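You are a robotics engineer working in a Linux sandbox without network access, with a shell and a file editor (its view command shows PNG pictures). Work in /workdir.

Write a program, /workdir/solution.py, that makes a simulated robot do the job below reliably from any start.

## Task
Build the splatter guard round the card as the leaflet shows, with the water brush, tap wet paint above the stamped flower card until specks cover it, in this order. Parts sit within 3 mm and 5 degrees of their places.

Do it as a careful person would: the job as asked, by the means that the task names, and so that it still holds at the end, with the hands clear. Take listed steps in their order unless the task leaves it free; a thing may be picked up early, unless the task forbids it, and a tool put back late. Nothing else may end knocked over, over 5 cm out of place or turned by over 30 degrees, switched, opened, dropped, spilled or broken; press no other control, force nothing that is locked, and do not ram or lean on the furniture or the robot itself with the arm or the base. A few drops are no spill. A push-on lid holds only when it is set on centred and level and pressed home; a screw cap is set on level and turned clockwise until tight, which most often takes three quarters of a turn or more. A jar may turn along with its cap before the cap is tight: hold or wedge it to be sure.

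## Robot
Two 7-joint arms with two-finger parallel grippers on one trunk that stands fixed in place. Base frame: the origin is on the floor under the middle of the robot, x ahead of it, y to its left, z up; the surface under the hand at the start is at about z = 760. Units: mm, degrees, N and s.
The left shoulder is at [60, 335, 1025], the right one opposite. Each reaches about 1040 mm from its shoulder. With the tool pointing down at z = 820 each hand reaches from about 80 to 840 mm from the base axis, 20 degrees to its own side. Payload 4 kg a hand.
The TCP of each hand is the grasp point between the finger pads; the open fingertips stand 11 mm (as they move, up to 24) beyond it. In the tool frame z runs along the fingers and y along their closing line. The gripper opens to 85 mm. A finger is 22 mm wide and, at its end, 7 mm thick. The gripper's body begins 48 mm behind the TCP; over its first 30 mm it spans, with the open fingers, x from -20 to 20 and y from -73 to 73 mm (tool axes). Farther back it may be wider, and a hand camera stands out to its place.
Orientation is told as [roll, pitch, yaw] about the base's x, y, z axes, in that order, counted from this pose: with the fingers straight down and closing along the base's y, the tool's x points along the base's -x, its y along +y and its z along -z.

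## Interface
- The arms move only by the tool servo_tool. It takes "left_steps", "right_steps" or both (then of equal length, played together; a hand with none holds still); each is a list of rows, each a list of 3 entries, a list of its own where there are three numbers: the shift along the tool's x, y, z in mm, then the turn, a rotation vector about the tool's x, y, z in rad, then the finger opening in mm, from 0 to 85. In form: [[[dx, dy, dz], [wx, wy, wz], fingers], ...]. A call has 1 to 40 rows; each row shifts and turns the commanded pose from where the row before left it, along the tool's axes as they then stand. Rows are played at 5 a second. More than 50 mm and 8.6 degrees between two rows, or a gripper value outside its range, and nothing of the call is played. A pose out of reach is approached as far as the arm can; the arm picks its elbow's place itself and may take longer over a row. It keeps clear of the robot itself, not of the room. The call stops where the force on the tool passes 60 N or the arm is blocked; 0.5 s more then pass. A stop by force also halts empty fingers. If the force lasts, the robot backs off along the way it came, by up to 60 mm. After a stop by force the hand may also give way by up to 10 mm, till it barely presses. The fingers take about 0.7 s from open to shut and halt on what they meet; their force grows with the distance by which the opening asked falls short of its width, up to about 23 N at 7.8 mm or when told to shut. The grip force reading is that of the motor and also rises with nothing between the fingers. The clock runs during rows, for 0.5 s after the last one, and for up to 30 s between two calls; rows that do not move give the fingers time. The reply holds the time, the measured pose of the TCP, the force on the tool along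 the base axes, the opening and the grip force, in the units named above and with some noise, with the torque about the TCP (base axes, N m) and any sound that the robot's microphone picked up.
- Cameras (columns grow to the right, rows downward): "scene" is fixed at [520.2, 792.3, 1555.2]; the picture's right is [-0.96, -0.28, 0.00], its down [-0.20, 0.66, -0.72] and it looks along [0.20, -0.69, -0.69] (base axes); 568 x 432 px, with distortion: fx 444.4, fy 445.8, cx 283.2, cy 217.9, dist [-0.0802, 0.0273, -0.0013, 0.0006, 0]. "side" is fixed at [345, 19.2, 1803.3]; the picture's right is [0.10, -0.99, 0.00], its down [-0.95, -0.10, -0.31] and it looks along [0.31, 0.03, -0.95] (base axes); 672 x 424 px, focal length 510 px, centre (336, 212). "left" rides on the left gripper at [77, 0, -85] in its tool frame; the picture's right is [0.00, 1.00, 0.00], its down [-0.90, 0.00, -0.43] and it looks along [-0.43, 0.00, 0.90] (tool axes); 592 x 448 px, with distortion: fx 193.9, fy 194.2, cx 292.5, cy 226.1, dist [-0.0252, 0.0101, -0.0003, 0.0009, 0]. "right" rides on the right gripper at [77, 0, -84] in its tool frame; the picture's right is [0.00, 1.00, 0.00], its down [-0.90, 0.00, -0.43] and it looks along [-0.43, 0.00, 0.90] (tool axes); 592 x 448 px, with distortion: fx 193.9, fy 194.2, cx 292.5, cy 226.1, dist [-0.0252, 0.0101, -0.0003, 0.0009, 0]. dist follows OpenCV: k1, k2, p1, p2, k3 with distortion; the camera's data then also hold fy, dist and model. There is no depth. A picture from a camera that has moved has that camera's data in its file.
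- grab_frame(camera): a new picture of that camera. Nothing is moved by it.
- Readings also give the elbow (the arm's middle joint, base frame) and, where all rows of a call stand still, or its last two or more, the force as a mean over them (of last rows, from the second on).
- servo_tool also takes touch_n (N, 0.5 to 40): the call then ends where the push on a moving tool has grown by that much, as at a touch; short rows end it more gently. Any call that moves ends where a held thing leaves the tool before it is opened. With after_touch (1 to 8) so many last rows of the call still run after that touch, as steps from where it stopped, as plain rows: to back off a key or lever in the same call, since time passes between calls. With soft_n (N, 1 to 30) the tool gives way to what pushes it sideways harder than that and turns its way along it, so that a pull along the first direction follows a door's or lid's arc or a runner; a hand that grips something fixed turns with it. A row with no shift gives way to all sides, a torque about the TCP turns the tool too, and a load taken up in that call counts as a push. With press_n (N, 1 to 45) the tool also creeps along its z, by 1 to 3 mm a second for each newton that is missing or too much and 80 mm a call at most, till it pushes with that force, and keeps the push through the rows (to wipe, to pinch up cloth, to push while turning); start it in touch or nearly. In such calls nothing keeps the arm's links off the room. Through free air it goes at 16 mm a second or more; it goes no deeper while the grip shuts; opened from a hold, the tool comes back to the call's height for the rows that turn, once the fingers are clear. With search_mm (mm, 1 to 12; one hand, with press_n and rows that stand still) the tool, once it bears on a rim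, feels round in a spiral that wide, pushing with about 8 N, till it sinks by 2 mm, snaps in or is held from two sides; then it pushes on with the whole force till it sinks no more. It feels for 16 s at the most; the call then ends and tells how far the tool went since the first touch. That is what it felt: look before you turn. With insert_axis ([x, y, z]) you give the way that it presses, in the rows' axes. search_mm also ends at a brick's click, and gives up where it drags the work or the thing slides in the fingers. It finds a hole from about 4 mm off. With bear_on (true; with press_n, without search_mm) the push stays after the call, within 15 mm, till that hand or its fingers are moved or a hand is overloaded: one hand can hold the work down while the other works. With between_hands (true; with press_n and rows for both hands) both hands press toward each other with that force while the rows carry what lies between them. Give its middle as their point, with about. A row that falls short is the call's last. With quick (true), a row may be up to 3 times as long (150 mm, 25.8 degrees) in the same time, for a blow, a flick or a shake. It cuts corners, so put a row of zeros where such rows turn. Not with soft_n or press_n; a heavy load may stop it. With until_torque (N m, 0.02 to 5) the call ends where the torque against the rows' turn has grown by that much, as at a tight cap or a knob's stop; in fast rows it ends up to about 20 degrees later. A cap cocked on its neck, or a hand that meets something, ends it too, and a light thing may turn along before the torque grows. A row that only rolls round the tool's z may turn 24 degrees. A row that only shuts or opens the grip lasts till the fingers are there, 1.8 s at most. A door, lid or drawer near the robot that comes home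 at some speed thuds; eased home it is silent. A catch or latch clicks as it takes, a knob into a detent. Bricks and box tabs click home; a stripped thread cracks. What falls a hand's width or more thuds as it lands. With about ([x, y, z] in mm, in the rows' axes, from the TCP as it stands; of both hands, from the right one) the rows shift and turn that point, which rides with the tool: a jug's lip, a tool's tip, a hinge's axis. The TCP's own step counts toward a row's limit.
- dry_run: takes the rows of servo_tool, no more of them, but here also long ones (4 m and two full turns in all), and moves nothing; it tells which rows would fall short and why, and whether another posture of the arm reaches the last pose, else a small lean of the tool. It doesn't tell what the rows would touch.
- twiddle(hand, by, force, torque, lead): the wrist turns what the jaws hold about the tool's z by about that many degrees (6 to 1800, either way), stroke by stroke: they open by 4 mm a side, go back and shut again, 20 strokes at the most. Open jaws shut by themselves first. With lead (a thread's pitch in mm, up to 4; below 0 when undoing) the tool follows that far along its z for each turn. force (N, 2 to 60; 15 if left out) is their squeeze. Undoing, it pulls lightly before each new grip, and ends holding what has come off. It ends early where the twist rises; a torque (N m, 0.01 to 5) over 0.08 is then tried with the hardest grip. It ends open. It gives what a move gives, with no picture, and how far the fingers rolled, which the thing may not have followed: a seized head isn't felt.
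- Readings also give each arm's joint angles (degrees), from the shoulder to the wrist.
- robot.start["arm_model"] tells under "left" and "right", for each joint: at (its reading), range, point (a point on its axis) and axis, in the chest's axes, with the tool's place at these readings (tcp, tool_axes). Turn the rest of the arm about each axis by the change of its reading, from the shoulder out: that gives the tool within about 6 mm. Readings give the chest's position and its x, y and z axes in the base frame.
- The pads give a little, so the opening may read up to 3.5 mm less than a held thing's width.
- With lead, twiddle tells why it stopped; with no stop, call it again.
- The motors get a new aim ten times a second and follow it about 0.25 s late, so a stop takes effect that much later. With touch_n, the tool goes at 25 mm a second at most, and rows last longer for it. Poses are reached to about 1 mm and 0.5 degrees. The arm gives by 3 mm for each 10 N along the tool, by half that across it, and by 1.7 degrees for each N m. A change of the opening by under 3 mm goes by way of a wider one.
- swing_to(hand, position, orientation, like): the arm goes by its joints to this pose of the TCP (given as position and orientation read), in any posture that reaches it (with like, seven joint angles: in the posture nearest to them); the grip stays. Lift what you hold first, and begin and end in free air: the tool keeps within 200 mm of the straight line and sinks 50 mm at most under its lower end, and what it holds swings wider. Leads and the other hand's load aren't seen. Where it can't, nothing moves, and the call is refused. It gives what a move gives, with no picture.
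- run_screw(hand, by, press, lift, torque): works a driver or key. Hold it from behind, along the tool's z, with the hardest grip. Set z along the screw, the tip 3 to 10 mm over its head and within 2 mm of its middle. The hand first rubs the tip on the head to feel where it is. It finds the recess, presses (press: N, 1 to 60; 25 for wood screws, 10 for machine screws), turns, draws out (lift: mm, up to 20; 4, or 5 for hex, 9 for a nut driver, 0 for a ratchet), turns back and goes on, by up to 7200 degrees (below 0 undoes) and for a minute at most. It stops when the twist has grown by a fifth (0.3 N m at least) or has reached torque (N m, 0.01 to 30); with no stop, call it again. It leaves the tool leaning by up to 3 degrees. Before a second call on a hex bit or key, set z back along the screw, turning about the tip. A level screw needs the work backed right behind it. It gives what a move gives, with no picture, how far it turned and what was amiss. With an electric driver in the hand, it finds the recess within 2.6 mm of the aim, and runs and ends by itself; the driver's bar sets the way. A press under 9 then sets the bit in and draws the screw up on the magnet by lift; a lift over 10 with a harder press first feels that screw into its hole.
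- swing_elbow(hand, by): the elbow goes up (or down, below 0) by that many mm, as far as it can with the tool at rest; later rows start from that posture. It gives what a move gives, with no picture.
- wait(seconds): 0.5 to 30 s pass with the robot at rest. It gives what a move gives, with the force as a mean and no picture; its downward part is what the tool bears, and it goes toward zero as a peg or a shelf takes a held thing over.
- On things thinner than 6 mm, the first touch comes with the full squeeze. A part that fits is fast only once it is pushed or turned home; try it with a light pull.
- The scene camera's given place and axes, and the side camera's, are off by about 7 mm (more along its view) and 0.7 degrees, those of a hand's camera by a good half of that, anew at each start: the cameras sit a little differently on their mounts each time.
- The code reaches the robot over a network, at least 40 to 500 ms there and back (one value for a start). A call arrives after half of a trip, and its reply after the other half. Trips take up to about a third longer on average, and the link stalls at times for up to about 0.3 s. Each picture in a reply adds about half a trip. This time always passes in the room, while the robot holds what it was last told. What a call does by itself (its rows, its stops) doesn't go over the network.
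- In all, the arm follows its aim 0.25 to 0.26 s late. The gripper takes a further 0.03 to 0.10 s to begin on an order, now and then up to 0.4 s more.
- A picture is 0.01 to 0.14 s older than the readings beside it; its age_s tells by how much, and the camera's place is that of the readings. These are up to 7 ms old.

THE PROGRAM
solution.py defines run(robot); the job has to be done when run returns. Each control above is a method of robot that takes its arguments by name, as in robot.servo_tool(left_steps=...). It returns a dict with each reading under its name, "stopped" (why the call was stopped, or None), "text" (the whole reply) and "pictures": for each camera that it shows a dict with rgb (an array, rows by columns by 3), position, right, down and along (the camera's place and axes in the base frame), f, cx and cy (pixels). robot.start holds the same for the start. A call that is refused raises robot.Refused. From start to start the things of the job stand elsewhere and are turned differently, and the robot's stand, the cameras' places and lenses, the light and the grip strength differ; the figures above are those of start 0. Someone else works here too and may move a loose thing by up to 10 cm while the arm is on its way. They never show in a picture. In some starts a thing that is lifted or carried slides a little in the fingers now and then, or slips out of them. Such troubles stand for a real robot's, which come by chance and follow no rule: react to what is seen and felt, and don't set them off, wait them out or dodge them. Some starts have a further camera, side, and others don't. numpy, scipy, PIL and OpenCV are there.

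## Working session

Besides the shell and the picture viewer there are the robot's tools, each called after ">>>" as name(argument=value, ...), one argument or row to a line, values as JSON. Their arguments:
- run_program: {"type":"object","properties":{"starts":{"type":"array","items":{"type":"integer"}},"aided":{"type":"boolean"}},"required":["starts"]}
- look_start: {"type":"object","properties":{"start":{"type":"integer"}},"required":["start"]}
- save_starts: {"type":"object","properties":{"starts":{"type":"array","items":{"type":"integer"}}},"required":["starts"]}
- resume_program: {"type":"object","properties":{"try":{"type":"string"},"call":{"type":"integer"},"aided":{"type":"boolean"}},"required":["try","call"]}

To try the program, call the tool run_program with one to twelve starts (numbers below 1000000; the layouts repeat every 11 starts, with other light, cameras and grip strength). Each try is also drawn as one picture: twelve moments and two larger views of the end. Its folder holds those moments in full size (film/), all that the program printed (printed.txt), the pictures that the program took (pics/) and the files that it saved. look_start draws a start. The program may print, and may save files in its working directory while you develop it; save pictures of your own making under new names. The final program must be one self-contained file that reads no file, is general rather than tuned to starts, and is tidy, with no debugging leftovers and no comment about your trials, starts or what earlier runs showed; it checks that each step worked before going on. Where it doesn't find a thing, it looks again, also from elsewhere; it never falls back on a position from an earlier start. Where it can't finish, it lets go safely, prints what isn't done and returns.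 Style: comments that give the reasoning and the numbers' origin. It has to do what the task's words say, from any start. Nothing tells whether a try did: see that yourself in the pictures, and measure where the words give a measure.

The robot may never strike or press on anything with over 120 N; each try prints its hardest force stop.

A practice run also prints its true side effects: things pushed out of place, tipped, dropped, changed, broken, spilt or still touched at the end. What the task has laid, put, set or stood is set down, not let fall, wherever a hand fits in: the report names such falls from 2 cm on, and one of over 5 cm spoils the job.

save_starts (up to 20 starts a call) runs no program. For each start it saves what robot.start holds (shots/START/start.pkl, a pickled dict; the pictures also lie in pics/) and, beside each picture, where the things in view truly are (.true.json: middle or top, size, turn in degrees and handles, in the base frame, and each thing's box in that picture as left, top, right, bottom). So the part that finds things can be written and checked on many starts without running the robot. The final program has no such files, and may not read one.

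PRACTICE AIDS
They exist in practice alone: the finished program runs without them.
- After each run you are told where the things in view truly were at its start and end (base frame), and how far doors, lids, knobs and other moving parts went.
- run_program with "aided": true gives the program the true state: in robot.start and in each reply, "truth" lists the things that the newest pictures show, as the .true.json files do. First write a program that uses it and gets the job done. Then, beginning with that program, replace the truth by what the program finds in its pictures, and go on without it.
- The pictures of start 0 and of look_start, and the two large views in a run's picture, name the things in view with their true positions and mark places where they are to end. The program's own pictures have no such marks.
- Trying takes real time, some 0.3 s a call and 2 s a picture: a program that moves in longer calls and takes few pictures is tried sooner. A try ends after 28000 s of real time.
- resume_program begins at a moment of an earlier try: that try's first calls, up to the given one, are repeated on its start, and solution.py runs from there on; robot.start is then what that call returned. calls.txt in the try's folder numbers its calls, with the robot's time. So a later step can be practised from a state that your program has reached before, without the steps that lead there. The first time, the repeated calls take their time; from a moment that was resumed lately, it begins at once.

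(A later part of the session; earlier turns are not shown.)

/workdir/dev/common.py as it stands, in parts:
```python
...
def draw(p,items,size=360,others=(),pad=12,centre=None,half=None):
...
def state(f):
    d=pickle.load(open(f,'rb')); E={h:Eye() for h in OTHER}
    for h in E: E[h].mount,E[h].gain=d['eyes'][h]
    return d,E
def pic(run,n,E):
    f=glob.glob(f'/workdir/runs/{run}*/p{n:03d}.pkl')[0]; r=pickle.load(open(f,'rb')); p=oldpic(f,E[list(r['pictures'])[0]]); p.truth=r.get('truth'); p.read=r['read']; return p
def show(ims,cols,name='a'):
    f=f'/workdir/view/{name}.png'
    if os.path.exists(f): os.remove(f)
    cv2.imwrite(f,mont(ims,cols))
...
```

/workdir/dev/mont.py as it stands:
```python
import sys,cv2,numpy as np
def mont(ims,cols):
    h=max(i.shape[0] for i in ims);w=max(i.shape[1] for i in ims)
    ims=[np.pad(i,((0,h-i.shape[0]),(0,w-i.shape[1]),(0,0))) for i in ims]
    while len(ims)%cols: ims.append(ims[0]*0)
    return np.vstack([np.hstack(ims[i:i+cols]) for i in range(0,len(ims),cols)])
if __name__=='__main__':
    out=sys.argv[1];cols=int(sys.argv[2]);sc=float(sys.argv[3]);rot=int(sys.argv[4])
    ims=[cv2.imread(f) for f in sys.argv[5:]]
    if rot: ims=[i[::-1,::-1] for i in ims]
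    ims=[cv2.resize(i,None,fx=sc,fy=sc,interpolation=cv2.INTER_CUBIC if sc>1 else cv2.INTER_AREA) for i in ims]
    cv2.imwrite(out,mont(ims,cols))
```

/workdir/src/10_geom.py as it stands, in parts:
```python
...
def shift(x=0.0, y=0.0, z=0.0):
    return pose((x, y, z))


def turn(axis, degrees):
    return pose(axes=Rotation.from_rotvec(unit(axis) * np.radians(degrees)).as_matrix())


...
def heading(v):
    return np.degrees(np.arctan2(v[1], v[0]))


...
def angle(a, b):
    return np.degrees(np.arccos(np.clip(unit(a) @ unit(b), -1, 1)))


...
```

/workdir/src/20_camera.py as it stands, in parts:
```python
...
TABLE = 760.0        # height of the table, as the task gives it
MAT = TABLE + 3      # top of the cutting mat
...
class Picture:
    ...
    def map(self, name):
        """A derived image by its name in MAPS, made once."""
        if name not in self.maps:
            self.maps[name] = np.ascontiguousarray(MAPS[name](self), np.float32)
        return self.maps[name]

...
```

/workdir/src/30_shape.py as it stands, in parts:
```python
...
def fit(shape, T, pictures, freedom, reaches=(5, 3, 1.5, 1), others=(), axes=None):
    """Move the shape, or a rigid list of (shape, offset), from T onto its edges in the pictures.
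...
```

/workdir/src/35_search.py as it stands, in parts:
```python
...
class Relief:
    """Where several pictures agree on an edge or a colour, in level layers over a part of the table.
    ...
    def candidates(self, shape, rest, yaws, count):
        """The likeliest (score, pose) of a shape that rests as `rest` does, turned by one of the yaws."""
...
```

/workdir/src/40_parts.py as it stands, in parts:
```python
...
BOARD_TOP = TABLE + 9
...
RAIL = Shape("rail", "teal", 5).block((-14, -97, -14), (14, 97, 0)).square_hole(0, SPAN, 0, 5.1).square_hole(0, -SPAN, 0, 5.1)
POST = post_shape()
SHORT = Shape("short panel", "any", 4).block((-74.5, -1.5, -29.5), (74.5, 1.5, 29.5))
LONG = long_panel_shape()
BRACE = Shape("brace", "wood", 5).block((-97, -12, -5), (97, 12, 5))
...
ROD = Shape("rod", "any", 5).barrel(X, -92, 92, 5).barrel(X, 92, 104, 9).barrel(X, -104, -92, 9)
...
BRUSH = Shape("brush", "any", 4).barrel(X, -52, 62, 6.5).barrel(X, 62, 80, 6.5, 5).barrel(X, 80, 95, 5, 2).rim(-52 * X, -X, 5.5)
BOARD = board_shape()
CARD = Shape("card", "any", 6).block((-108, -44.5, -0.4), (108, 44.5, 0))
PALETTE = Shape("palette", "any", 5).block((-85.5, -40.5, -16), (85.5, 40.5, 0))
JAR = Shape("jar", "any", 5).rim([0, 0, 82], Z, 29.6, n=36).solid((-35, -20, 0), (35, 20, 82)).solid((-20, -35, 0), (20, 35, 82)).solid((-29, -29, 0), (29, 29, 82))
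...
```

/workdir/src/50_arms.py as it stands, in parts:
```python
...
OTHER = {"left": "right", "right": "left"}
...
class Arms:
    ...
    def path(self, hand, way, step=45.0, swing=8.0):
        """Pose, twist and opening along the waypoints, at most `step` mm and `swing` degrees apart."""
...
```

>>> run_program(
  starts=[11,12,13,14,15,16,17,18,19,20,21],
  aided=true,
)

```text
start 11: the program ran to its end; ended at 44 s after 31 calls; force stops 0; side effects: none; picture: runs/052_start11/film.png
truly, at the start (base frame, mm): grooved post middle [617.0, -103.0, 812.0], turned -90.0 degrees; long guard panel middle [691.0, 15.0, 805.0], turned 0.0 degrees; grooved post middle [618.0, -248.0, 801.0], turned -38.0 degrees; long guard panel middle [691.0, -23.0, 805.0], turned 0.0 degrees; short guard panel middle [687.0, -61.0, 798.0], turned 0.0 degrees; wooden guard brace middle [687.0, -150.0, 774.0], turned 0.0 degrees; wooden tapping rod middle [687.0, -186.0, 786.0], turned -90.0 degrees; water brush middle [710.0, 116.0, 770.0], turned 90.0 degrees; stamped flower card middle [743.0, 278.0, 763.0], its own corners [[635.0, 322.0, 763.0], [636.0, 233.0, 763.0], [852.0, 235.0, 763.0], [851.0, 323.0, 763.0]], 100% lying open; water brush head middle [640.0, 116.0, 770.0], turned 90.0 degrees; small project board middle [687.0, -85.0, 773.0], turned -90.0 degrees
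truly, at the end (base frame, mm): grooved post middle [617.0, -103.0, 812.0], turned -90.0 degrees; long guard panel middle [691.0, 15.0, 805.0], turned 0.0 degrees; grooved post middle [618.0, -248.0, 801.0], turned -38.0 degrees; long guard panel middle [691.0, -23.0, 805.0], turned 0.0 degrees; short guard panel middle [687.0, -61.0, 798.0], turned 0.0 degrees; wooden guard brace middle [687.0, -150.0, 774.0], turned 0.0 degrees; wooden tapping rod middle [687.0, -186.0, 786.0], turned -90.0 degrees; water brush middle [710.0, 116.0, 770.0], turned 90.0 degrees; stamped flower card middle [743.0, 278.0, 763.0], its own corners [[635.0, 322.0, 763.0], [636.0, 233.0, 763.0], [852.0, 235.0, 763.0], [851.0, 323.0, 763.0]], 100% lying open; small project board middle [687.0, -85.0, 773.0], turned -90.0 degrees; cutting mat middle [801.0, 350.0, 761.0], turned -90.0 degrees; paper towel middle [875.0, -180.0, 760.0], its own corners [[821.0, -119.0, 760.0], [810.0, -229.0, 760.0], [929.0, -241.0, 760.0], [940.0, -132.0, 760.0]], 100% lying open; sponge middle [845.0, -325.0, 776.0]; porcelain palette middle [720.0, 535.0, 771.0], turned -55.0 degrees; green guard rail middle [876.0, 279.0, 770.0], turned -90.0 degrees; water brush head middle [640.0, 116.0, 770.0], turned 90.0 degrees
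truly, parts that move: water brush tuft turns from 0 (shut) to 65 (open) degrees: 0 at the start, 0 to 0 on the way, 0 at the end

start 12: the program ran to its end; ended at 50 s after 31 calls; force stops 0; side effects: none; picture: runs/052_start12/film.png
truly, at the start (base frame, mm): grooved post middle [741.0, -101.0, 774.0], turned -85.0 degrees; long guard panel middle [596.0, 8.0, 805.0], turned 0.0 degrees; grooved post middle [607.0, -244.0, 801.0], turned 145.0 degrees; long guard panel middle [595.0, -30.0, 805.0], turned 0.0 degrees; short guard panel middle [591.0, -68.0, 798.0], turned 0.0 degrees; wooden guard brace middle [591.0, -158.0, 774.0], turned 0.0 degrees; wooden tapping rod middle [591.0, -193.0, 786.0], turned -90.0 degrees; water brush middle [610.0, 116.0, 770.0], turned 90.0 degrees; stamped flower card middle [643.0, 278.0, 763.0], its own corners [[535.0, 322.0, 763.0], [536.0, 233.0, 763.0], [752.0, 235.0, 763.0], [751.0, 323.0, 763.0]], 100% lying open; water brush head middle [540.0, 116.0, 770.0], turned 90.0 degrees; small project board middle [591.0, -92.0, 773.0], turned -90.0 degrees; cutting mat middle [701.0, 350.0, 761.0], turned -90.0 degrees; green guard rail middle [776.0, 279.0, 770.0], turned -90.0 degrees; sponge middle [745.0, -325.0, 776.0]; paper towel middle [775.0, -180.0, 760.0], its own corners [[721.0, -119.0, 760.0], [710.0, -229.0, 760.0], [829.0, -241.0, 760.0], [840.0, -132.0, 760.0]], 100% lying open; rinse jar middle [800.0, -50.0, 801.0], turned -90.0 degrees
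truly, at the end (base frame, mm): grooved post middle [741.0, -101.0, 774.0], turned -85.0 degrees; long guard panel middle [596.0, 8.0, 805.0], turned 0.0 degrees; grooved post middle [607.0, -244.0, 801.0], turned 145.0 degrees; long guard panel middle [595.0, -30.0, 805.0], turned 0.0 degrees; short guard panel middle [591.0, -68.0, 798.0], turned 0.0 degrees; wooden guard brace middle [591.0, -158.0, 774.0], turned 0.0 degrees; wooden tapping rod middle [591.0, -193.0, 786.0], turned -90.0 degrees; water brush middle [610.0, 116.0, 770.0], turned 90.0 degrees; stamped flower card middle [643.0, 278.0, 763.0], its own corners [[535.0, 322.0, 763.0], [536.0, 233.0, 763.0], [752.0, 235.0, 763.0], [751.0, 323.0, 763.0]], 100% lying open; small project board middle [591.0, -92.0, 773.0], turned -90.0 degrees; cutting mat middle [701.0, 350.0, 761.0], turned -90.0 degrees; paper towel middle [775.0, -180.0, 760.0], its own corners [[721.0, -119.0, 760.0], [710.0, -229.0, 760.0], [829.0, -241.0, 760.0], [840.0, -132.0, 760.0]], 100% lying open; sponge middle [745.0, -325.0, 776.0]; green guard rail middle [776.0, 279.0, 770.0], turned -90.0 degrees; porcelain palette middle [620.0, 535.0, 771.0], turned -55.0 degrees; water brush head middle [540.0, 116.0, 770.0], turned 90.0 degrees
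truly, parts that move: water brush tuft turns from 0 (shut) to 65 (open) degrees: 0 at the start, 0 to 0 on the way, 0 at the end

start 13: the program ran to its end; ended at 58 s after 32 calls; force stops 0; side effects: none; picture: runs/052_start13/film.png
truly, at the start (base frame, mm): grooved post middle [470.0, -250.0, 778.0], turned 117.0 degrees; long guard panel middle [625.0, -93.0, 805.0], turned -1.0 degrees; grooved post middle [603.0, -244.0, 783.0], turned -79.0 degrees; long guard panel middle [625.0, -131.0, 805.0], turned -1.0 degrees; short guard panel middle [620.0, -169.0, 798.0], turned -1.0 degrees; wooden guard brace middle [618.0, -405.0, 765.0], turned 169.0 degrees; wooden tapping rod middle [619.0, -293.0, 786.0], turned -91.0 degrees; water brush middle [660.0, 16.0, 770.0], turned 90.0 degrees; stamped flower card middle [693.0, 178.0, 763.0], its own corners [[585.0, 222.0, 763.0], [586.0, 133.0, 763.0], [802.0, 135.0, 763.0], [801.0, 223.0, 763.0]], 100% lying open; water brush head middle [590.0, 16.0, 770.0], turned 90.0 degrees; small project board middle [620.0, -193.0, 773.0], turned -91.0 degrees; sponge middle [795.0, -425.0, 776.0]; paper towel middle [825.0, -280.0, 760.0], its own corners [[771.0, -219.0, 760.0], [760.0, -329.0, 760.0], [879.0, -341.0, 760.0], [890.0, -232.0, 760.0]], 100% lying open; cutting mat middle [751.0, 250.0, 761.0], turned -90.0 degrees; water jug middle [940.0, -410.0, 832.0], turned -30.0 degrees
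truly, at the end (base frame, mm): grooved post middle [470.0, -250.0, 778.0], turned 117.0 degrees; long guard panel middle [625.0, -93.0, 805.0], turned -1.0 degrees; grooved post middle [603.0, -244.0, 783.0], turned -79.0 degrees; long guard panel middle [625.0, -131.0, 805.0], turned -1.0 degrees; short guard panel middle [620.0, -169.0, 798.0], turned -1.0 degrees; wooden guard brace middle [618.0, -405.0, 765.0], turned 169.0 degrees; wooden tapping rod middle [619.0, -293.0, 786.0], turned -91.0 degrees; water brush middle [660.0, 16.0, 770.0], turned 90.0 degrees; stamped flower card middle [693.0, 178.0, 763.0], its own corners [[585.0, 222.0, 763.0], [586.0, 133.0, 763.0], [802.0, 135.0, 763.0], [801.0, 223.0, 763.0]], 100% lying open; small project board middle [620.0, -193.0, 773.0], turned -91.0 degrees; cutting mat middle [751.0, 250.0, 761.0], turned -90.0 degrees; paper towel middle [825.0, -280.0, 760.0], its own corners [[771.0, -219.0, 760.0], [760.0, -329.0, 760.0], [879.0, -341.0, 760.0], [890.0, -232.0, 760.0]], 100% lying open; sponge middle [795.0, -425.0, 776.0]; porcelain palette middle [670.0, 435.0, 771.0], turned -55.0 degrees; green guard rail middle [826.0, 179.0, 770.0], turned -90.0 degrees; water brush head middle [590.0, 16.0, 770.0], turned 90.0 degrees
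truly, parts that move: water brush tuft turns from 0 (shut) to 65 (open) degrees: 0 at the start, 0 to 0 on the way, 0 at the end

start 14: the program ran to its end; ended at 50 s after 32 calls; force stops 0; side effects: none; picture: runs/052_start14/film.png
truly, at the start (base frame, mm): grooved post middle [653.0, -344.0, 801.0], turned 88.0 degrees; long guard panel middle [591.0, -85.0, 805.0], turned 0.0 degrees; grooved post middle [608.0, -352.0, 801.0], turned -80.0 degrees; long guard panel middle [591.0, -123.0, 805.0], turned 0.0 degrees; short guard panel middle [587.0, -161.0, 798.0], turned 0.0 degrees; wooden guard brace middle [587.0, -250.0, 774.0], turned 0.0 degrees; wooden tapping rod middle [587.0, -286.0, 786.0], turned -90.0 degrees; water brush middle [610.0, 16.0, 770.0], turned 90.0 degrees; stamped flower card middle [643.0, 179.0, 763.0], its own corners [[535.0, 222.0, 763.0], [536.0, 133.0, 763.0], [752.0, 135.0, 763.0], [751.0, 224.0, 763.0]], 100% lying open; water brush head middle [540.0, 16.0, 770.0], turned 90.0 degrees; cutting mat middle [701.0, 250.0, 761.0], turned -90.0 degrees; small project board middle [587.0, -185.0, 773.0], turned -90.0 degrees; sponge middle [745.0, -425.0, 776.0]; green guard rail middle [776.0, 179.0, 770.0], turned -90.0 degrees
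truly, at the end (base frame, mm): grooved post middle [653.0, -344.0, 801.0], turned 88.0 degrees; long guard panel middle [591.0, -85.0, 805.0], turned 0.0 degrees; grooved post middle [608.0, -352.0, 801.0], turned -80.0 degrees; long guard panel middle [591.0, -123.0, 805.0], turned 0.0 degrees; short guard panel middle [587.0, -161.0, 798.0], turned 0.0 degrees; wooden guard brace middle [587.0, -250.0, 774.0], turned 0.0 degrees; wooden tapping rod middle [587.0, -286.0, 786.0], turned -90.0 degrees; water brush middle [610.0, 16.0, 770.0], turned 90.0 degrees; stamped flower card middle [643.0, 179.0, 763.0], its own corners [[535.0, 222.0, 763.0], [536.0, 133.0, 763.0], [752.0, 135.0, 763.0], [751.0, 224.0, 763.0]], 100% lying open; small project board middle [587.0, -185.0, 773.0], turned -90.0 degrees; cutting mat middle [701.0, 250.0, 761.0], turned -90.0 degrees; paper towel middle [775.0, -280.0, 760.0], its own corners [[721.0, -219.0, 760.0], [710.0, -328.0, 760.0], [829.0, -341.0, 760.0], [840.0, -232.0, 760.0]], 100% lying open; sponge middle [745.0, -425.0, 776.0]; green guard rail middle [776.0, 179.0, 770.0], turned -90.0 degrees; porcelain palette middle [620.0, 435.0, 771.0], turned -55.0 degrees; water brush head middle [540.0, 16.0, 770.0], turned 90.0 degrees
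truly, parts that move: water brush tuft turns from 0 (shut) to 65 (open) degrees: 0 at the start, 0 to 0 on the way, 0 at the end

start 15: the program ran to its end; ended at 37 s after 31 calls; force stops 0; side effects: none; picture: runs/052_start15/film.png
truly, at the start (base frame, mm): grooved post middle [552.0, -289.0, 801.0], turned -176.0 degrees; long guard panel middle [627.0, -41.0, 805.0], turned 0.0 degrees; grooved post middle [628.0, -324.0, 801.0], turned 136.0 degrees; long guard panel middle [627.0, -79.0, 805.0], turned 0.0 degrees; short guard panel middle [623.0, -117.0, 798.0], turned 0.0 degrees; wooden guard brace middle [622.0, -206.0, 774.0], turned 0.0 degrees; wooden tapping rod middle [622.0, -241.0, 786.0], turned -90.0 degrees; water brush middle [660.0, 66.0, 770.0], turned 90.0 degrees; stamped flower card middle [693.0, 228.0, 763.0], its own corners [[585.0, 272.0, 763.0], [586.0, 183.0, 763.0], [802.0, 185.0, 763.0], [801.0, 273.0, 763.0]], 100% lying open; water brush head middle [590.0, 66.0, 770.0], turned 90.0 degrees; small project board middle [623.0, -141.0, 773.0], turned -90.0 degrees; sponge middle [795.0, -375.0, 776.0]
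truly, at the end (base frame, mm): grooved post middle [552.0, -289.0, 801.0], turned -176.0 degrees; long guard panel middle [627.0, -41.0, 805.0], turned 0.0 degrees; grooved post middle [628.0, -324.0, 801.0], turned 136.0 degrees; long guard panel middle [627.0, -79.0, 805.0], turned 0.0 degrees; short guard panel middle [623.0, -117.0, 798.0], turned 0.0 degrees; wooden guard brace middle [622.0, -206.0, 774.0], turned 0.0 degrees; wooden tapping rod middle [622.0, -241.0, 786.0], turned -90.0 degrees; water brush middle [660.0, 66.0, 770.0], turned 90.0 degrees; stamped flower card middle [693.0, 228.0, 763.0], its own corners [[585.0, 272.0, 763.0], [586.0, 183.0, 763.0], [802.0, 185.0, 763.0], [801.0, 273.0, 763.0]], 100% lying open; small project board middle [623.0, -141.0, 773.0], turned -90.0 degrees; cutting mat middle [751.0, 300.0, 761.0], turned -90.0 degrees; paper towel middle [825.0, -230.0, 760.0], its own corners [[771.0, -169.0, 760.0], [760.0, -279.0, 760.0], [879.0, -291.0, 760.0], [890.0, -182.0, 760.0]], 100% lying open; porcelain palette middle [670.0, 485.0, 771.0], turned -55.0 degrees; sponge middle [795.0, -375.0, 776.0]; green guard rail middle [826.0, 229.0, 770.0], turned -90.0 degrees; rinse jar middle [850.0, -100.0, 801.0], turned -90.0 degrees
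truly, parts that move: water brush tuft turns from 0 (shut) to 65 (open) degrees: 0 at the start, 0 to 0 on the way, 0 at the end

start 16: the program ran to its end; ended at 46 s after 32 calls; force stops 0; side effects: none; picture: runs/052_start16/film.png
truly, at the start (base frame, mm): grooved post middle [562.0, -167.0, 810.0], turned 177.0 degrees; long guard panel middle [591.0, -35.0, 805.0], turned 0.0 degrees; grooved post middle [663.0, -213.0, 796.0], turned -179.0 degrees; long guard panel middle [591.0, -73.0, 805.0], turned 0.0 degrees; short guard panel middle [587.0, -111.0, 798.0], turned 0.0 degrees; wooden guard brace middle [551.0, -308.0, 765.0], turned 176.0 degrees; wooden tapping rod middle [587.0, -235.0, 786.0], turned -90.0 degrees; water brush middle [610.0, 66.0, 770.0], turned 90.0 degrees; stamped flower card middle [643.0, 228.0, 763.0], its own corners [[535.0, 272.0, 763.0], [536.0, 183.0, 763.0], [752.0, 185.0, 763.0], [751.0, 273.0, 763.0]], 100% lying open; water brush head middle [540.0, 66.0, 770.0], turned 90.0 degrees; sponge middle [745.0, -375.0, 776.0]; small project board middle [587.0, -135.0, 773.0], turned -90.0 degrees; cutting mat middle [701.0, 300.0, 761.0], turned -90.0 degrees; green guard rail middle [776.0, 229.0, 770.0], turned -90.0 degrees; paper towel middle [775.0, -230.0, 760.0], its own corners [[721.0, -169.0, 760.0], [710.0, -279.0, 760.0], [829.0, -291.0, 760.0], [840.0, -182.0, 760.0]], 100% lying open; porcelain palette middle [620.0, 485.0, 771.0], turned -55.0 degrees
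truly, at the end (base frame, mm): grooved post middle [562.0, -167.0, 810.0], turned 177.0 degrees; long guard panel middle [591.0, -35.0, 805.0], turned 0.0 degrees; grooved post middle [663.0, -213.0, 796.0], turned -179.0 degrees; long guard panel middle [591.0, -73.0, 805.0], turned 0.0 degrees; short guard panel middle [587.0, -111.0, 798.0], turned 0.0 degrees; wooden guard brace middle [551.0, -308.0, 765.0], turned 176.0 degrees; wooden tapping rod middle [587.0, -235.0, 786.0], turned -90.0 degrees; water brush middle [610.0, 66.0, 770.0], turned 90.0 degrees; stamped flower card middle [643.0, 228.0, 763.0], its own corners [[535.0, 272.0, 763.0], [536.0, 183.0, 763.0], [752.0, 185.0, 763.0], [751.0, 273.0, 763.0]], 100% lying open; small project board middle [587.0, -135.0, 773.0], turned -90.0 degrees; cutting mat middle [701.0, 300.0, 761.0], turned -90.0 degrees; paper towel middle [775.0, -230.0, 760.0], its own corners [[721.0, -169.0, 760.0], [710.0, -279.0, 760.0], [829.0, -291.0, 760.0], [840.0, -182.0, 760.0]], 100% lying open; sponge middle [745.0, -375.0, 776.0]; porcelain palette middle [620.0, 485.0, 771.0], turned -55.0 degrees; green guard rail middle [776.0, 229.0, 770.0], turned -90.0 degrees; rinse jar middle [800.0, -100.0, 801.0], turned -90.0 degrees
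truly, parts that move: water brush tuft turns from 0 (shut) to 65 (open) degrees: 0 at the start, 0 to 0 on the way, 0 at the end

start 17: the program ran to its end; ended at 56 s after 32 calls; force stops 0; side effects: none; picture: runs/052_start17/film.png
truly, at the start (base frame, mm): grooved post middle [547.0, -291.0, 801.0], turned -94.0 degrees; long guard panel middle [588.0, -38.0, 805.0], turned -1.0 degrees; grooved post middle [567.0, -150.0, 810.0], turned -134.0 degrees; long guard panel middle [587.0, -76.0, 805.0], turned -1.0 degrees; short guard panel middle [582.0, -114.0, 798.0], turned -1.0 degrees; wooden guard brace middle [580.0, -203.0, 774.0], turned -1.0 degrees; wooden tapping rod middle [580.0, -239.0, 786.0], turned -91.0 degrees; water brush middle [610.0, 66.0, 770.0], turned 90.0 degrees; stamped flower card middle [643.0, 228.0, 763.0], its own corners [[535.0, 272.0, 763.0], [536.0, 183.0, 763.0], [752.0, 185.0, 763.0], [751.0, 273.0, 763.0]], 100% lying open; water brush head middle [540.0, 66.0, 770.0], turned 90.0 degrees; sponge middle [745.0, -375.0, 776.0]; small project board middle [582.0, -138.0, 773.0], turned -91.0 degrees; paper towel middle [775.0, -230.0, 760.0], its own corners [[721.0, -169.0, 760.0], [710.0, -279.0, 760.0], [829.0, -291.0, 760.0], [840.0, -182.0, 760.0]], 100% lying open; water jug middle [890.0, -360.0, 832.0], turned -30.0 degrees; cutting mat middle [701.0, 300.0, 761.0], turned -90.0 degrees
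truly, at the end (base frame, mm): grooved post middle [547.0, -291.0, 801.0], turned -94.0 degrees; long guard panel middle [588.0, -38.0, 805.0], turned -1.0 degrees; grooved post middle [567.0, -150.0, 810.0], turned -134.0 degrees; long guard panel middle [587.0, -76.0, 805.0], turned -1.0 degrees; short guard panel middle [582.0, -114.0, 798.0], turned -1.0 degrees; wooden guard brace middle [580.0, -203.0, 774.0], turned -1.0 degrees; wooden tapping rod middle [580.0, -239.0, 786.0], turned -91.0 degrees; water brush middle [610.0, 66.0, 770.0], turned 90.0 degrees; stamped flower card middle [643.0, 228.0, 763.0], its own corners [[535.0, 272.0, 763.0], [536.0, 183.0, 763.0], [752.0, 185.0, 763.0], [751.0, 273.0, 763.0]], 100% lying open; small project board middle [582.0, -138.0, 773.0], turned -91.0 degrees; cutting mat middle [701.0, 300.0, 761.0], turned -90.0 degrees; paper towel middle [775.0, -230.0, 760.0], its own corners [[721.0, -169.0, 760.0], [710.0, -279.0, 760.0], [829.0, -291.0, 760.0], [840.0, -182.0, 760.0]], 100% lying open; porcelain palette middle [620.0, 485.0, 771.0], turned -55.0 degrees; sponge middle [745.0, -375.0, 776.0]; green guard rail middle [776.0, 229.0, 770.0], turned -90.0 degrees; rinse jar middle [800.0, -100.0, 801.0], turned -90.0 degrees
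truly, parts that move: water brush tuft turns from 0 (shut) to 65 (open) degrees: 0 at the start, 0 to 0 on the way, 0 at the end

start 18: the program ran to its end; ended at 37 s after 31 calls; force stops 0; side effects: none; picture: runs/052_start18/film.png
truly, at the start (base frame, mm): grooved post middle [561.0, -348.0, 801.0], turned -150.0 degrees; long guard panel middle [641.0, -85.0, 805.0], turned 0.0 degrees; grooved post middle [708.0, -336.0, 801.0], turned -3.0 degrees; long guard panel middle [641.0, -123.0, 805.0], turned 0.0 degrees; short guard panel middle [637.0, -161.0, 798.0], turned 0.0 degrees; wooden guard brace middle [637.0, -250.0, 774.0], turned 0.0 degrees; wooden tapping rod middle [637.0, -286.0, 786.0], turned -90.0 degrees; water brush middle [660.0, 16.0, 770.0], turned 90.0 degrees; stamped flower card middle [693.0, 179.0, 763.0], its own corners [[585.0, 222.0, 763.0], [586.0, 133.0, 763.0], [802.0, 135.0, 763.0], [801.0, 224.0, 763.0]], 100% lying open; water brush head middle [590.0, 16.0, 770.0], turned 90.0 degrees; small project board middle [637.0, -185.0, 773.0], turned -90.0 degrees; sponge middle [795.0, -425.0, 776.0]; cutting mat middle [751.0, 250.0, 761.0], turned -90.0 degrees; paper towel middle [825.0, -280.0, 760.0], its own corners [[771.0, -219.0, 760.0], [760.0, -328.0, 760.0], [879.0, -341.0, 760.0], [890.0, -232.0, 760.0]], 100% lying open
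truly, at the end (base frame, mm): grooved post middle [561.0, -348.0, 801.0], turned -150.0 degrees; long guard panel middle [641.0, -85.0, 805.0], turned 0.0 degrees; grooved post middle [708.0, -336.0, 801.0], turned -3.0 degrees; long guard panel middle [641.0, -123.0, 805.0], turned 0.0 degrees; short guard panel middle [637.0, -161.0, 798.0], turned 0.0 degrees; wooden guard brace middle [637.0, -250.0, 774.0], turned 0.0 degrees; wooden tapping rod middle [637.0, -286.0, 786.0], turned -90.0 degrees; water brush middle [660.0, 16.0, 770.0], turned 90.0 degrees; stamped flower card middle [693.0, 179.0, 763.0], its own corners [[585.0, 222.0, 763.0], [586.0, 133.0, 763.0], [802.0, 135.0, 763.0], [801.0, 224.0, 763.0]], 100% lying open; small project board middle [637.0, -185.0, 773.0], turned -90.0 degrees; cutting mat middle [751.0, 250.0, 761.0], turned -90.0 degrees; paper towel middle [825.0, -280.0, 760.0], its own corners [[771.0, -219.0, 760.0], [760.0, -328.0, 760.0], [879.0, -341.0, 760.0], [890.0, -232.0, 760.0]], 100% lying open; sponge middle [795.0, -425.0, 776.0]; porcelain palette middle [670.0, 435.0, 771.0], turned -55.0 degrees; green guard rail middle [826.0, 179.0, 770.0], turned -90.0 degrees; rinse jar middle [850.0, -150.0, 801.0], turned -90.0 degrees
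truly, parts that move: water brush tuft turns from 0 (shut) to 65 (open) degrees: 0 at the start, 0 to 0 on the way, 0 at the end

start 19: the program ran to its end; ended at 39 s after 31 calls; force stops 0; side effects: none; picture: runs/052_start19/film.png
truly, at the start (base frame, mm): grooved post middle [520.0, -170.0, 795.0], turned 9.0 degrees; long guard panel middle [590.0, 1.0, 805.0], turned -2.0 degrees; grooved post middle [669.0, -153.0, 810.0], turned 10.0 degrees; long guard panel middle [589.0, -37.0, 805.0], turned -2.0 degrees; short guard panel middle [583.0, -75.0, 798.0], turned -2.0 degrees; wooden guard brace middle [536.0, -299.0, 765.0], turned -6.0 degrees; wooden tapping rod middle [579.0, -199.0, 786.0], turned -92.0 degrees; water brush middle [610.0, 116.0, 770.0], turned 90.0 degrees; stamped flower card middle [643.0, 278.0, 763.0], its own corners [[535.0, 322.0, 763.0], [536.0, 233.0, 763.0], [752.0, 235.0, 763.0], [751.0, 323.0, 763.0]], 100% lying open; water brush head middle [540.0, 116.0, 770.0], turned 90.0 degrees; small project board middle [582.0, -99.0, 773.0], turned -92.0 degrees; cutting mat middle [701.0, 350.0, 761.0], turned -90.0 degrees; sponge middle [745.0, -325.0, 776.0]; green guard rail middle [776.0, 279.0, 770.0], turned -90.0 degrees; paper towel middle [775.0, -180.0, 760.0], its own corners [[721.0, -119.0, 760.0], [710.0, -229.0, 760.0], [829.0, -241.0, 760.0], [840.0, -132.0, 760.0]], 100% lying open; porcelain palette middle [620.0, 535.0, 771.0], turned -55.0 degrees
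truly, at the end (base frame, mm): grooved post middle [520.0, -170.0, 795.0], turned 9.0 degrees; long guard panel middle [590.0, 1.0, 805.0], turned -2.0 degrees; grooved post middle [669.0, -153.0, 810.0], turned 10.0 degrees; long guard panel middle [589.0, -37.0, 805.0], turned -2.0 degrees; short guard panel middle [583.0, -75.0, 798.0], turned -2.0 degrees; wooden guard brace middle [536.0, -299.0, 765.0], turned -6.0 degrees; wooden tapping rod middle [579.0, -199.0, 786.0], turned -92.0 degrees; water brush middle [610.0, 116.0, 770.0], turned 90.0 degrees; stamped flower card middle [643.0, 278.0, 763.0], its own corners [[535.0, 322.0, 763.0], [536.0, 233.0, 763.0], [752.0, 235.0, 763.0], [751.0, 323.0, 763.0]], 100% lying open; small project board middle [582.0, -99.0, 773.0], turned -92.0 degrees; cutting mat middle [701.0, 350.0, 761.0], turned -90.0 degrees; paper towel middle [775.0, -180.0, 760.0], its own corners [[721.0, -119.0, 760.0], [710.0, -229.0, 760.0], [829.0, -241.0, 760.0], [840.0, -132.0, 760.0]], 100% lying open; sponge middle [745.0, -325.0, 776.0]; green guard rail middle [776.0, 279.0, 770.0], turned -90.0 degrees; water brush head middle [540.0, 116.0, 770.0], turned 90.0 degrees; porcelain palette middle [620.0, 535.0, 771.0], turned -55.0 degrees
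truly, parts that move: water brush tuft turns from 0 (shut) to 65 (open) degrees: 0 at the start, 0 to 0 on the way, 0 at the end

start 20: the program ran to its end; ended at 39 s after 31 calls; force stops 0; side effects: none; picture: runs/052_start20/film.png
truly, at the start (base frame, mm): grooved post middle [622.0, -355.0, 801.0], turned -130.0 degrees; long guard panel middle [586.0, -103.0, 805.0], turned 0.0 degrees; grooved post middle [558.0, -364.0, 801.0], turned -77.0 degrees; long guard panel middle [586.0, -141.0, 805.0], turned 0.0 degrees; short guard panel middle [582.0, -179.0, 798.0], turned 0.0 degrees; wooden guard brace middle [583.0, -268.0, 774.0], turned 0.0 degrees; wooden tapping rod middle [583.0, -303.0, 786.0], turned -90.0 degrees; water brush middle [610.0, 16.0, 770.0], turned 90.0 degrees; stamped flower card middle [643.0, 178.0, 763.0], its own corners [[535.0, 222.0, 763.0], [536.0, 133.0, 763.0], [752.0, 135.0, 763.0], [751.0, 223.0, 763.0]], 100% lying open; water brush head middle [540.0, 16.0, 770.0], turned 90.0 degrees; black lamp head middle [905.0, -58.0, 1188.0], turned to -0.0 degrees (shut 0.0, open 35.0); small project board middle [582.0, -203.0, 773.0], turned -90.0 degrees; green guard rail middle [776.0, 179.0, 770.0], turned -90.0 degrees; cutting mat middle [701.0, 250.0, 761.0], turned -90.0 degrees; rinse jar middle [800.0, -150.0, 801.0], turned -90.0 degrees; brush cover middle [856.0, -6.0, 771.0], turned 20.0 degrees
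truly, at the end (base frame, mm): grooved post middle [622.0, -355.0, 801.0], turned -130.0 degrees; long guard panel middle [586.0, -103.0, 805.0], turned 0.0 degrees; grooved post middle [558.0, -364.0, 801.0], turned -77.0 degrees; long guard panel middle [586.0, -141.0, 805.0], turned 0.0 degrees; short guard panel middle [582.0, -179.0, 798.0], turned 0.0 degrees; wooden guard brace middle [583.0, -268.0, 774.0], turned 0.0 degrees; wooden tapping rod middle [583.0, -303.0, 786.0], turned -90.0 degrees; water brush middle [610.0, 16.0, 770.0], turned 90.0 degrees; stamped flower card middle [643.0, 178.0, 763.0], its own corners [[535.0, 222.0, 763.0], [536.0, 133.0, 763.0], [752.0, 135.0, 763.0], [751.0, 223.0, 763.0]], 100% lying open; small project board middle [582.0, -203.0, 773.0], turned -90.0 degrees; cutting mat middle [701.0, 250.0, 761.0], turned -90.0 degrees; paper towel middle [775.0, -280.0, 760.0], its own corners [[721.0, -219.0, 760.0], [710.0, -329.0, 760.0], [829.0, -341.0, 760.0], [840.0, -232.0, 760.0]], 100% lying open; sponge middle [745.0, -425.0, 776.0]; porcelain palette middle [620.0, 435.0, 771.0], turned -55.0 degrees; green guard rail middle [776.0, 179.0, 770.0], turned -90.0 degrees; water brush head middle [540.0, 16.0, 770.0], turned 90.0 degrees
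truly, parts that move: black lamp head turns from 0 (shut) to 35 (open) degrees: -0 at the start, -0 to -0 on the way, -0 at the end; water brush tuft turns from 0 (shut) to 65 (open) degrees: 0 at the start, 0 to 0 on the way, 0 at the end

start 21: the program ran to its end; ended at 38 s after 31 calls; force stops 0; side effects: none; picture: runs/052_start21/film.png
truly, at the start (base frame, mm): grooved post middle [500.0, -216.0, 799.0], turned -10.0 degrees; long guard panel middle [591.0, -35.0, 805.0], turned 0.0 degrees; grooved post middle [657.0, -153.0, 812.0], turned -90.0 degrees; long guard panel middle [591.0, -73.0, 805.0], turned 0.0 degrees; short guard panel middle [587.0, -111.0, 798.0], turned 0.0 degrees; wooden guard brace middle [583.0, -355.0, 765.0], turned -42.0 degrees; wooden tapping rod middle [587.0, -235.0, 786.0], turned -89.0 degrees; water brush middle [610.0, 66.0, 770.0], turned 90.0 degrees; stamped flower card middle [643.0, 228.0, 763.0], its own corners [[535.0, 272.0, 763.0], [536.0, 183.0, 763.0], [752.0, 185.0, 763.0], [751.0, 273.0, 763.0]], 100% lying open; small project board middle [587.0, -135.0, 773.0], turned -90.0 degrees; water brush head middle [540.0, 66.0, 770.0], turned 90.0 degrees; sponge middle [745.0, -375.0, 776.0]; paper towel middle [775.0, -230.0, 760.0], its own corners [[721.0, -169.0, 760.0], [710.0, -279.0, 760.0], [829.0, -291.0, 760.0], [840.0, -182.0, 760.0]], 100% lying open; rinse jar middle [800.0, -100.0, 801.0], turned -90.0 degrees
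truly, at the end (base frame, mm): grooved post middle [500.0, -216.0, 799.0], turned -10.0 degrees; long guard panel middle [591.0, -35.0, 805.0], turned 0.0 degrees; grooved post middle [657.0, -153.0, 812.0], turned -90.0 degrees; long guard panel middle [591.0, -73.0, 805.0], turned 0.0 degrees; short guard panel middle [587.0, -111.0, 798.0], turned 0.0 degrees; wooden guard brace middle [583.0, -355.0, 765.0], turned -42.0 degrees; wooden tapping rod middle [587.0, -235.0, 786.0], turned -89.0 degrees; water brush middle [610.0, 66.0, 770.0], turned 90.0 degrees; stamped flower card middle [643.0, 228.0, 763.0], its own corners [[535.0, 272.0, 763.0], [536.0, 183.0, 763.0], [752.0, 185.0, 763.0], [751.0, 273.0, 763.0]], 100% lying open; small project board middle [587.0, -135.0, 773.0], turned -90.0 degrees; cutting mat middle [701.0, 300.0, 761.0], turned -90.0 degrees; paper towel middle [775.0, -230.0, 760.0], its own corners [[721.0, -169.0, 760.0], [710.0, -279.0, 760.0], [829.0, -291.0, 760.0], [840.0, -182.0, 760.0]], 100% lying open; sponge middle [745.0, -375.0, 776.0]; porcelain palette middle [620.0, 485.0, 771.0], turned -55.0 degrees; green guard rail middle [776.0, 229.0, 770.0], turned -90.0 degrees; rinse jar middle [800.0, -100.0, 801.0], turned -90.0 degrees
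truly, parts that move: water brush tuft turns from 0 (shut) to 65 (open) degrees: 0 at the start, 0 to 0 on the way, 0 at the end
```

```bash
cd /workdir; grep -h "^cal" runs/052_start*/log.txt | cut -c1-110; grep -c "out of reach" runs/052_start*/log.txt | tr '\n' ' '; grep -h -o "^#[0-9]* t[0-9.]*\|{'[a-z]* hand out.*" runs/052_start*/log.txt | grep -B1 reach | grep -v "^--" | cut -c1-250 | sed 's/hand out of reach, approached as far as the arm can//' | paste - -
```

```text
cal left (302, 0.2378098933382728) [ 3.25  1.34 -6.79  0.03  0.04  0.46]
cal right (146, 0.2735173154683033) [-4.62 -0.52  5.62  0.02 -0.24  0.19]
cal left (279, 0.23161541812082176) [-3.29 -2.78  3.97  0.13 -0.29  0.51]
cal right (144, 0.1966394885832474) [ 1.33  0.85 -1.82  0.05  0.13 -0.42]
cal left (290, 0.18602587793303016) [-1.46  2.49  0.94  0.2   0.03 -0.21]
cal right (130, 0.36468579237767895) [-3.14  3.19  9.31 -0.01  0.21 -0.1 ]
cal left (276, 0.19067648881757254) [ 3.46 -2.55 -1.15  0.23 -0.77 -0.2 ]
cal right (138, 0.35593104266098974) [-3.35  3.11 -7.45  0.15  0.15  0.05]
cal left (248, 0.1941250703052585) [-4.37  1.74  7.07 -0.11 -0.35 -0.17]
cal right (130, 0.3514152944552878) [ 1.51  1.3   3.28  0.24 -0.33 -0.26]
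cal left (295, 0.1359998084088908) [ 1.17 -3.12  2.2  -0.16 -0.36 -0.05]
cal right (138, 0.32928607198465604) [ 3.03  0.1   1.57  0.35  0.19 -0.27]
cal left (272, 0.19403971033512749) [ 0.94  2.17  2.4  -0.01 -0.05  0.05]
cal right (106, 0.2730088585236456) [-3.84 -3.97  4.18 -0.1  -0.17  0.23]
cal left (278, 0.14518179013573257) [-1.23 -0.58  6.96  0.28 -0.16 -0.25]
cal right (104, 0.3219750624111541) [-2.69  2.49  1.32  0.24  0.17  0.2 ]
cal left (302, 0.18298673355589898) [-0.05 -3.72 -2.44 -0.27  0.09  0.25]
cal right (140, 0.234057403337891) [ 2.25 -0.46 -2.37  0.31  0.27 -0.2 ]
cal left (292, 0.3574799573460003) [ 1.48 -0.61  3.97 -0.24 -0.09 -0.05]
cal right (124, 0.2876343521125987) [-4.14 -0.65  5.01  0.16  0.54  0.42]
cal left (283, 0.2220650398024877) [ 0.74  0.63 -0.2   0.01  0.02  0.45]
cal right (136, 0.26730588024667845) [ 2.64 -4.98  5.56 -0.    0.08  0.16]
runs/052_start11/log.txt:1 runs/052_start12/log.txt:0 runs/052_start13/log.txt:0 runs/052_start14/log.txt:0 runs/052_start15/log.txt:0 runs/052_start16/log.txt:0 runs/052_start17/log.txt:0 runs/052_start18/log.txt:0 runs/052_start19/log.txt:0 runs/052_start20/log.txt:2 runs/052_start21/log.txt:0 #15 t17.5	{'right ': 'row 7 (row 7: joint 4 at its end (1 is at the shoulder); short by 16.0 mm and 7.0 degrees)'} 
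#15 t15.3	{'right ': 'row 7 (row 7: joint 1 at its end (1 is at the shoulder); short by 16.0 mm and 7.0 degrees)'} 
#18 t16.8	{'right ': 'row 2 (row 2: joint 1 at its end (1 is at the shoulder); short by 4.0 mm and 3.0 degrees)'} 
```

```bash
cd /workdir; cat >> dev/common.py <<'EOF'
def survey_data(n,run='052'):
    R=f'{run}_start{n}'; d,E=state(f'/workdir/runs/{R}/a.state'); P={h:[] for h in OTHER}; tr={}
    for f in sorted(glob.glob(f'/workdir/runs/{R}/p*.pkl'))[2:]:
        p=pic(R,int(os.path.basename(f)[1:-4]),E); P['left' if p.eye is E['left'] else 'right'].append(p)
        for t in p.truth: tr[t['name'],tuple(np.round(np.array(t['centre'])/8))]=t
    return d,P,list(tr.values())
EOF
cat > dev/t_find.py <<'EOF'
exec(open('/workdir/dev/common.py').read())
ims=[]
for n in (12,13,16,19,21):
    d,P,tr=survey_data(n)
    c=[t['centre'] for t in tr if 'board' in t['name']][0]
    for k in (1,8,9): ims.append(draw(P['right'][k],[(RAIL,d['home'])],300,centre=np.array(c)+[0,-70,20],half=135))
show([ims[i*3+j] for j in range(3) for i in range(5)],5)
EOF
python3 dev/t_find.py
```

```text
(no output)
```

View /workdir/view/a.png

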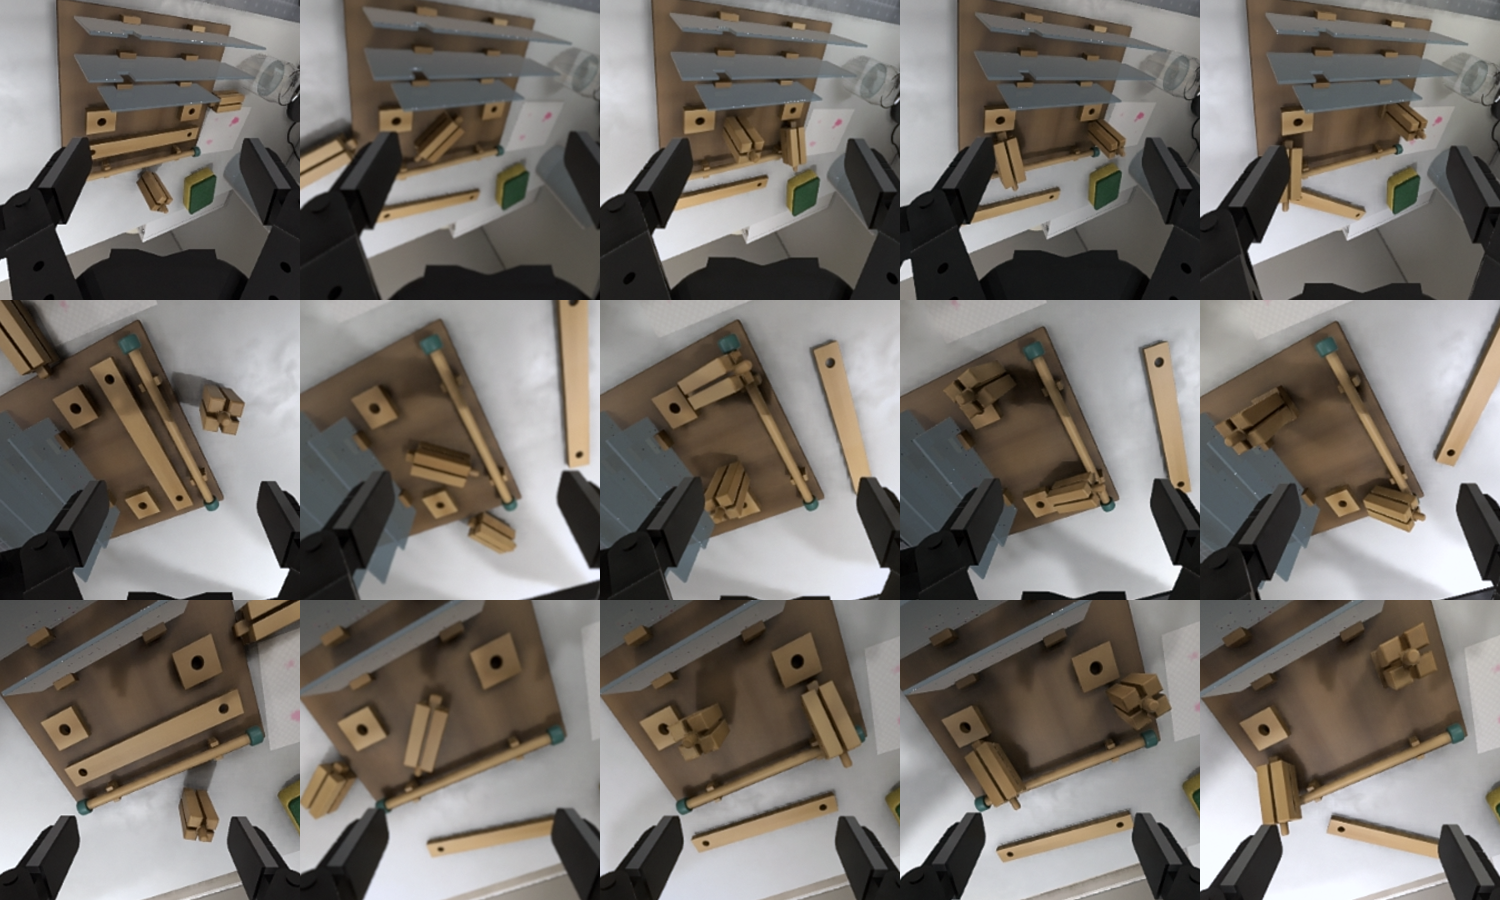

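```bash
cd /workdir; cat > src/45_rests.py <<'EOF'


# How each thing can rest: its pose over the floor, and the yaws to try, close enough
# that its far ends are off by 3 mm at most.
def rest(height, turned, period, step):
    return shift(z=height) @ turned, np.arange(0, period, step)


FLAT = np.eye(4)
RESTS = {
    RAIL: [rest(14, turn(Z, -90), 180, 3)],
    CARD: [rest(0.4, turn(Z, -90), 180, 3)],
    PALETTE: [rest(16, FLAT, 180, 3)],
    BOARD: [rest(9, FLAT, 360, 2)],
    JAR: [rest(0, FLAT, 1, 1)],
    BRUSH: [rest(6.5, FLAT, 360, 4)],
    ROD: [rest(9, FLAT, 180, 3)],
    BRACE: [rest(5, FLAT, 180, 3), rest(12, turn(X, 90), 180, 3)],
    SHORT: [rest(1.5, turn(X, 90), 180, 3)],
    LONG: [rest(1.5, turn(X, side), 360, 3) for side in (90, -90)],
    # A post stands on its tenon, lies on a face, or leans on something with either end up.
    POST: [rest(40, FLAT, 90, 10), rest(14, turn(Y, 90), 360, 10)]
          + [rest(height, turn(Y, tilt), 360, 10) for height, tilt in ((26, 68), (32, 55), (26, 112), (32, 125))],
}
EOF
cat > dev/t_find.py <<'EOF'
exec(open('/workdir/dev/common.py').read())
W={RAIL:'rail',CARD:'card',PALETTE:'palette',BOARD:'board',JAR:'jar',BRUSH:'brush',ROD:'rod',BRACE:'brace',SHORT:'short',LONG:'long',POST:'post'}
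def err(sh,T,tr):
    ts=[t for t in tr if W[sh] in t['name']]
    if not ts: return ''
    t=min(ts,key=lambda t:np.linalg.norm(t['centre']-T[:3,3])); e=T[:3,3]-t['centre']
    return f"{e[0]:.0f},{e[1]:.0f},{T[2,3]:.0f},y{heading(T[:3,0]):.0f}"+(f",t{angle(T[:3,2],Z):.0f}" if sh is POST else '')
for n in map(int,sys.argv[2:]):
    d,P,tr=survey_data(n); H=d['home'][:2,3]
    RL=Relief(P['left'],H+[-400,-270],H+[60,420]); RR=Relief(P['right'],H+[-440,-760],H+[100,-200])
    for sh in W:
        if W[sh] not in sys.argv[1]: continue
        t0=time.time(); R=RL if sh in(RAIL,CARD,PALETTE,BRUSH) else RR
        c=sorted([x for U,yaws in RESTS[sh] for z in ((MAT,) if R is RL else (TABLE,BOARD_TOP) if sh in (POST,BRACE) else (TABLE,)) for x in R.candidates(sh,shift(z=z)@U,yaws,4)],key=lambda x:-x[0])[:12 if sh is POST else 4]; t1=time.time()
        f=[(s,*fit(sh,T,R.pictures,(4,4,4,6,6,6) if sh is POST else (4,4,2,1,1,3),(6,4,2,1.5,1))) for s,T in c]
        print(n,sh.name,f'{t1-t0:.1f}+{time.time()-t1:.1f}s',' '.join(f'[{i}:{s:.2f} {q:.2f} {err(sh,T,tr)}]' for i,(s,T,q) in sorted(enumerate(f),key=lambda x:-x[1][2])[:6 if sh is POST else 3]))
EOF
python3 dev/t_find.py rail,card,palette,brush,board,jar,brace,post 12 13 21
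```

```text
12 rail 0.5+0.2s [0:0.60 0.83 -0,-0,776,y0] [1:0.49 0.55 0,-12,776,y0] [2:0.47 0.53 0,22,776,y0]
12 card 0.2+0.2s [0:0.99 0.99 0,0,763,y0] [2:0.64 0.76 -37,0,763,y0] [3:0.62 0.70 -64,-211,760,y-0]
12 palette 0.2+0.2s [0:0.67 0.64 -5,-3,777,y127] [2:0.48 0.63 -23,35,776,y125] [1:0.48 0.53 25,-34,776,y124]
12 board 0.8+0.4s [0:0.28 0.68 0,-0,769,y-0] [2:0.20 0.48 -0,-36,769,y180] [1:0.22 0.39 -0,-19,768,y-0]
12 jar 0.1+0.2s [0:0.71 0.94 0,0,759,y0] [2:0.20 0.34 -222,45,759,y0] [3:0.19 0.34 -212,45,759,y0]
12 brush 0.4+0.1s [1:0.93 0.54 148,132,771,y89] [3:0.93 0.52 148,140,771,y89] [2:0.93 0.51 149,181,771,y-89]
12 brace 1.0+0.3s [0:0.89 0.87 -0,1,774,y-0] [1:0.69 0.66 14,1,774,y-0] [2:0.65 0.63 5,-34,775,y0]
12 post 4.4+0.9s [0:0.69 0.85 -2,0,775,y-72,t90] [8:0.36 0.65 -6,-0,775,y-170,t83] [1:0.48 0.35 -29,59,774,y88,t90] [2:0.48 0.33 -8,59,773,y126,t92] [3:0.48 0.31 -18,56,773,y-129,t84] [10:0.35 0.29 17,64,780,y115,t87]
13 rail 0.4+0.2s [0:0.64 0.88 -0,-0,777,y0] [1:0.54 0.59 -0,12,777,y0] [3:0.50 0.58 -0,-12,777,y0]
13 card 0.2+0.2s [0:0.97 1.00 0,0,764,y0] [2:0.64 0.76 -37,0,764,y0] [1:0.74 0.72 26,1,764,y0]
13 palette 0.2+0.2s [1:0.45 0.61 -24,35,776,y125] [0:0.69 0.58 -4,-3,777,y127] [2:0.44 0.43 20,-38,777,y127]
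13 board 0.8+0.4s [0:0.24 0.56 -0,-0,769,y-1] [1:0.17 0.39 -1,-36,768,y180] [2:0.16 0.28 -0,-16,768,y-0]
13 jar 0.1+0.1s [0:0.61 0.86 1,-0,759,y0] [1:0.15 0.32 17,107,761,y0] [2:0.14 0.31 32,-52,759,y-0]
13 brush 0.4+0.1s [3:0.93 0.53 149,202,771,y-88] [1:0.93 0.52 148,160,771,y89] [2:0.93 0.52 152,176,769,y-90]
13 brace 1.1+0.3s [3:0.51 0.78 1,-0,765,y169] [0:0.60 0.62 -2,113,776,y-0] [1:0.58 0.58 16,113,776,y180]
13 post 3.9+0.9s [3:0.46 0.84 1,-0,779,y-64,t90] [0:0.68 0.83 1,1,783,y-153,t90] [1:0.50 0.83 1,1,783,y-161,t90] [2:0.47 0.78 2,1,784,y16,t90] [7:0.41 0.49 -2,0,788,y-150,t77] [8:0.41 0.41 -4,-2,791,y-142,t63]
21 rail 0.3+0.2s [0:0.61 0.86 0,-0,777,y-0] [2:0.47 0.57 0,-12,777,y0] [1:0.50 0.56 0,11,777,y0]
21 card 0.2+0.2s [0:0.95 1.00 0,0,764,y1] [1:0.66 0.86 -26,-0,763,y0] [3:0.63 0.76 -37,-0,763,y0]
21 palette 0.2+0.2s [0:0.71 0.76 1,1,776,y125] [1:0.47 0.64 -23,35,776,y125] [2:0.47 0.51 18,-25,776,y124]
21 board 0.8+0.4s [0:0.23 0.61 0,-0,768,y-0] [1:0.19 0.37 0,-16,767,y-0] [2:0.13 0.34 13,0,769,y0]
21 jar 0.1+0.2s [0:0.67 0.90 -2,1,760,y0] [2:0.17 0.36 -219,53,759,y-0] [1:0.17 0.32 -238,55,761,y0]
21 brush 0.4+0.1s [3:0.92 0.53 152,175,768,y-90] [1:0.92 0.53 148,140,772,y90] [0:0.92 0.53 148,131,772,y90]
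21 brace 1.0+0.3s [0:0.57 0.78 -0,-0,765,y138] [2:0.52 0.55 -1,121,775,y1] [1:0.57 0.53 21,121,775,y1]
21 post 4.1+0.8s [2:0.45 0.92 1,2,798,y-100,t54] [7:0.42 0.92 1,2,798,y-100,t54] [4:0.42 0.92 1,2,798,y-100,t54] [9:0.40 0.86 0,-0,810,y-0,t1] [10:0.37 0.86 1,2,798,y-101,t126] [3:0.43 0.86 1,2,798,y-101,t126]
```

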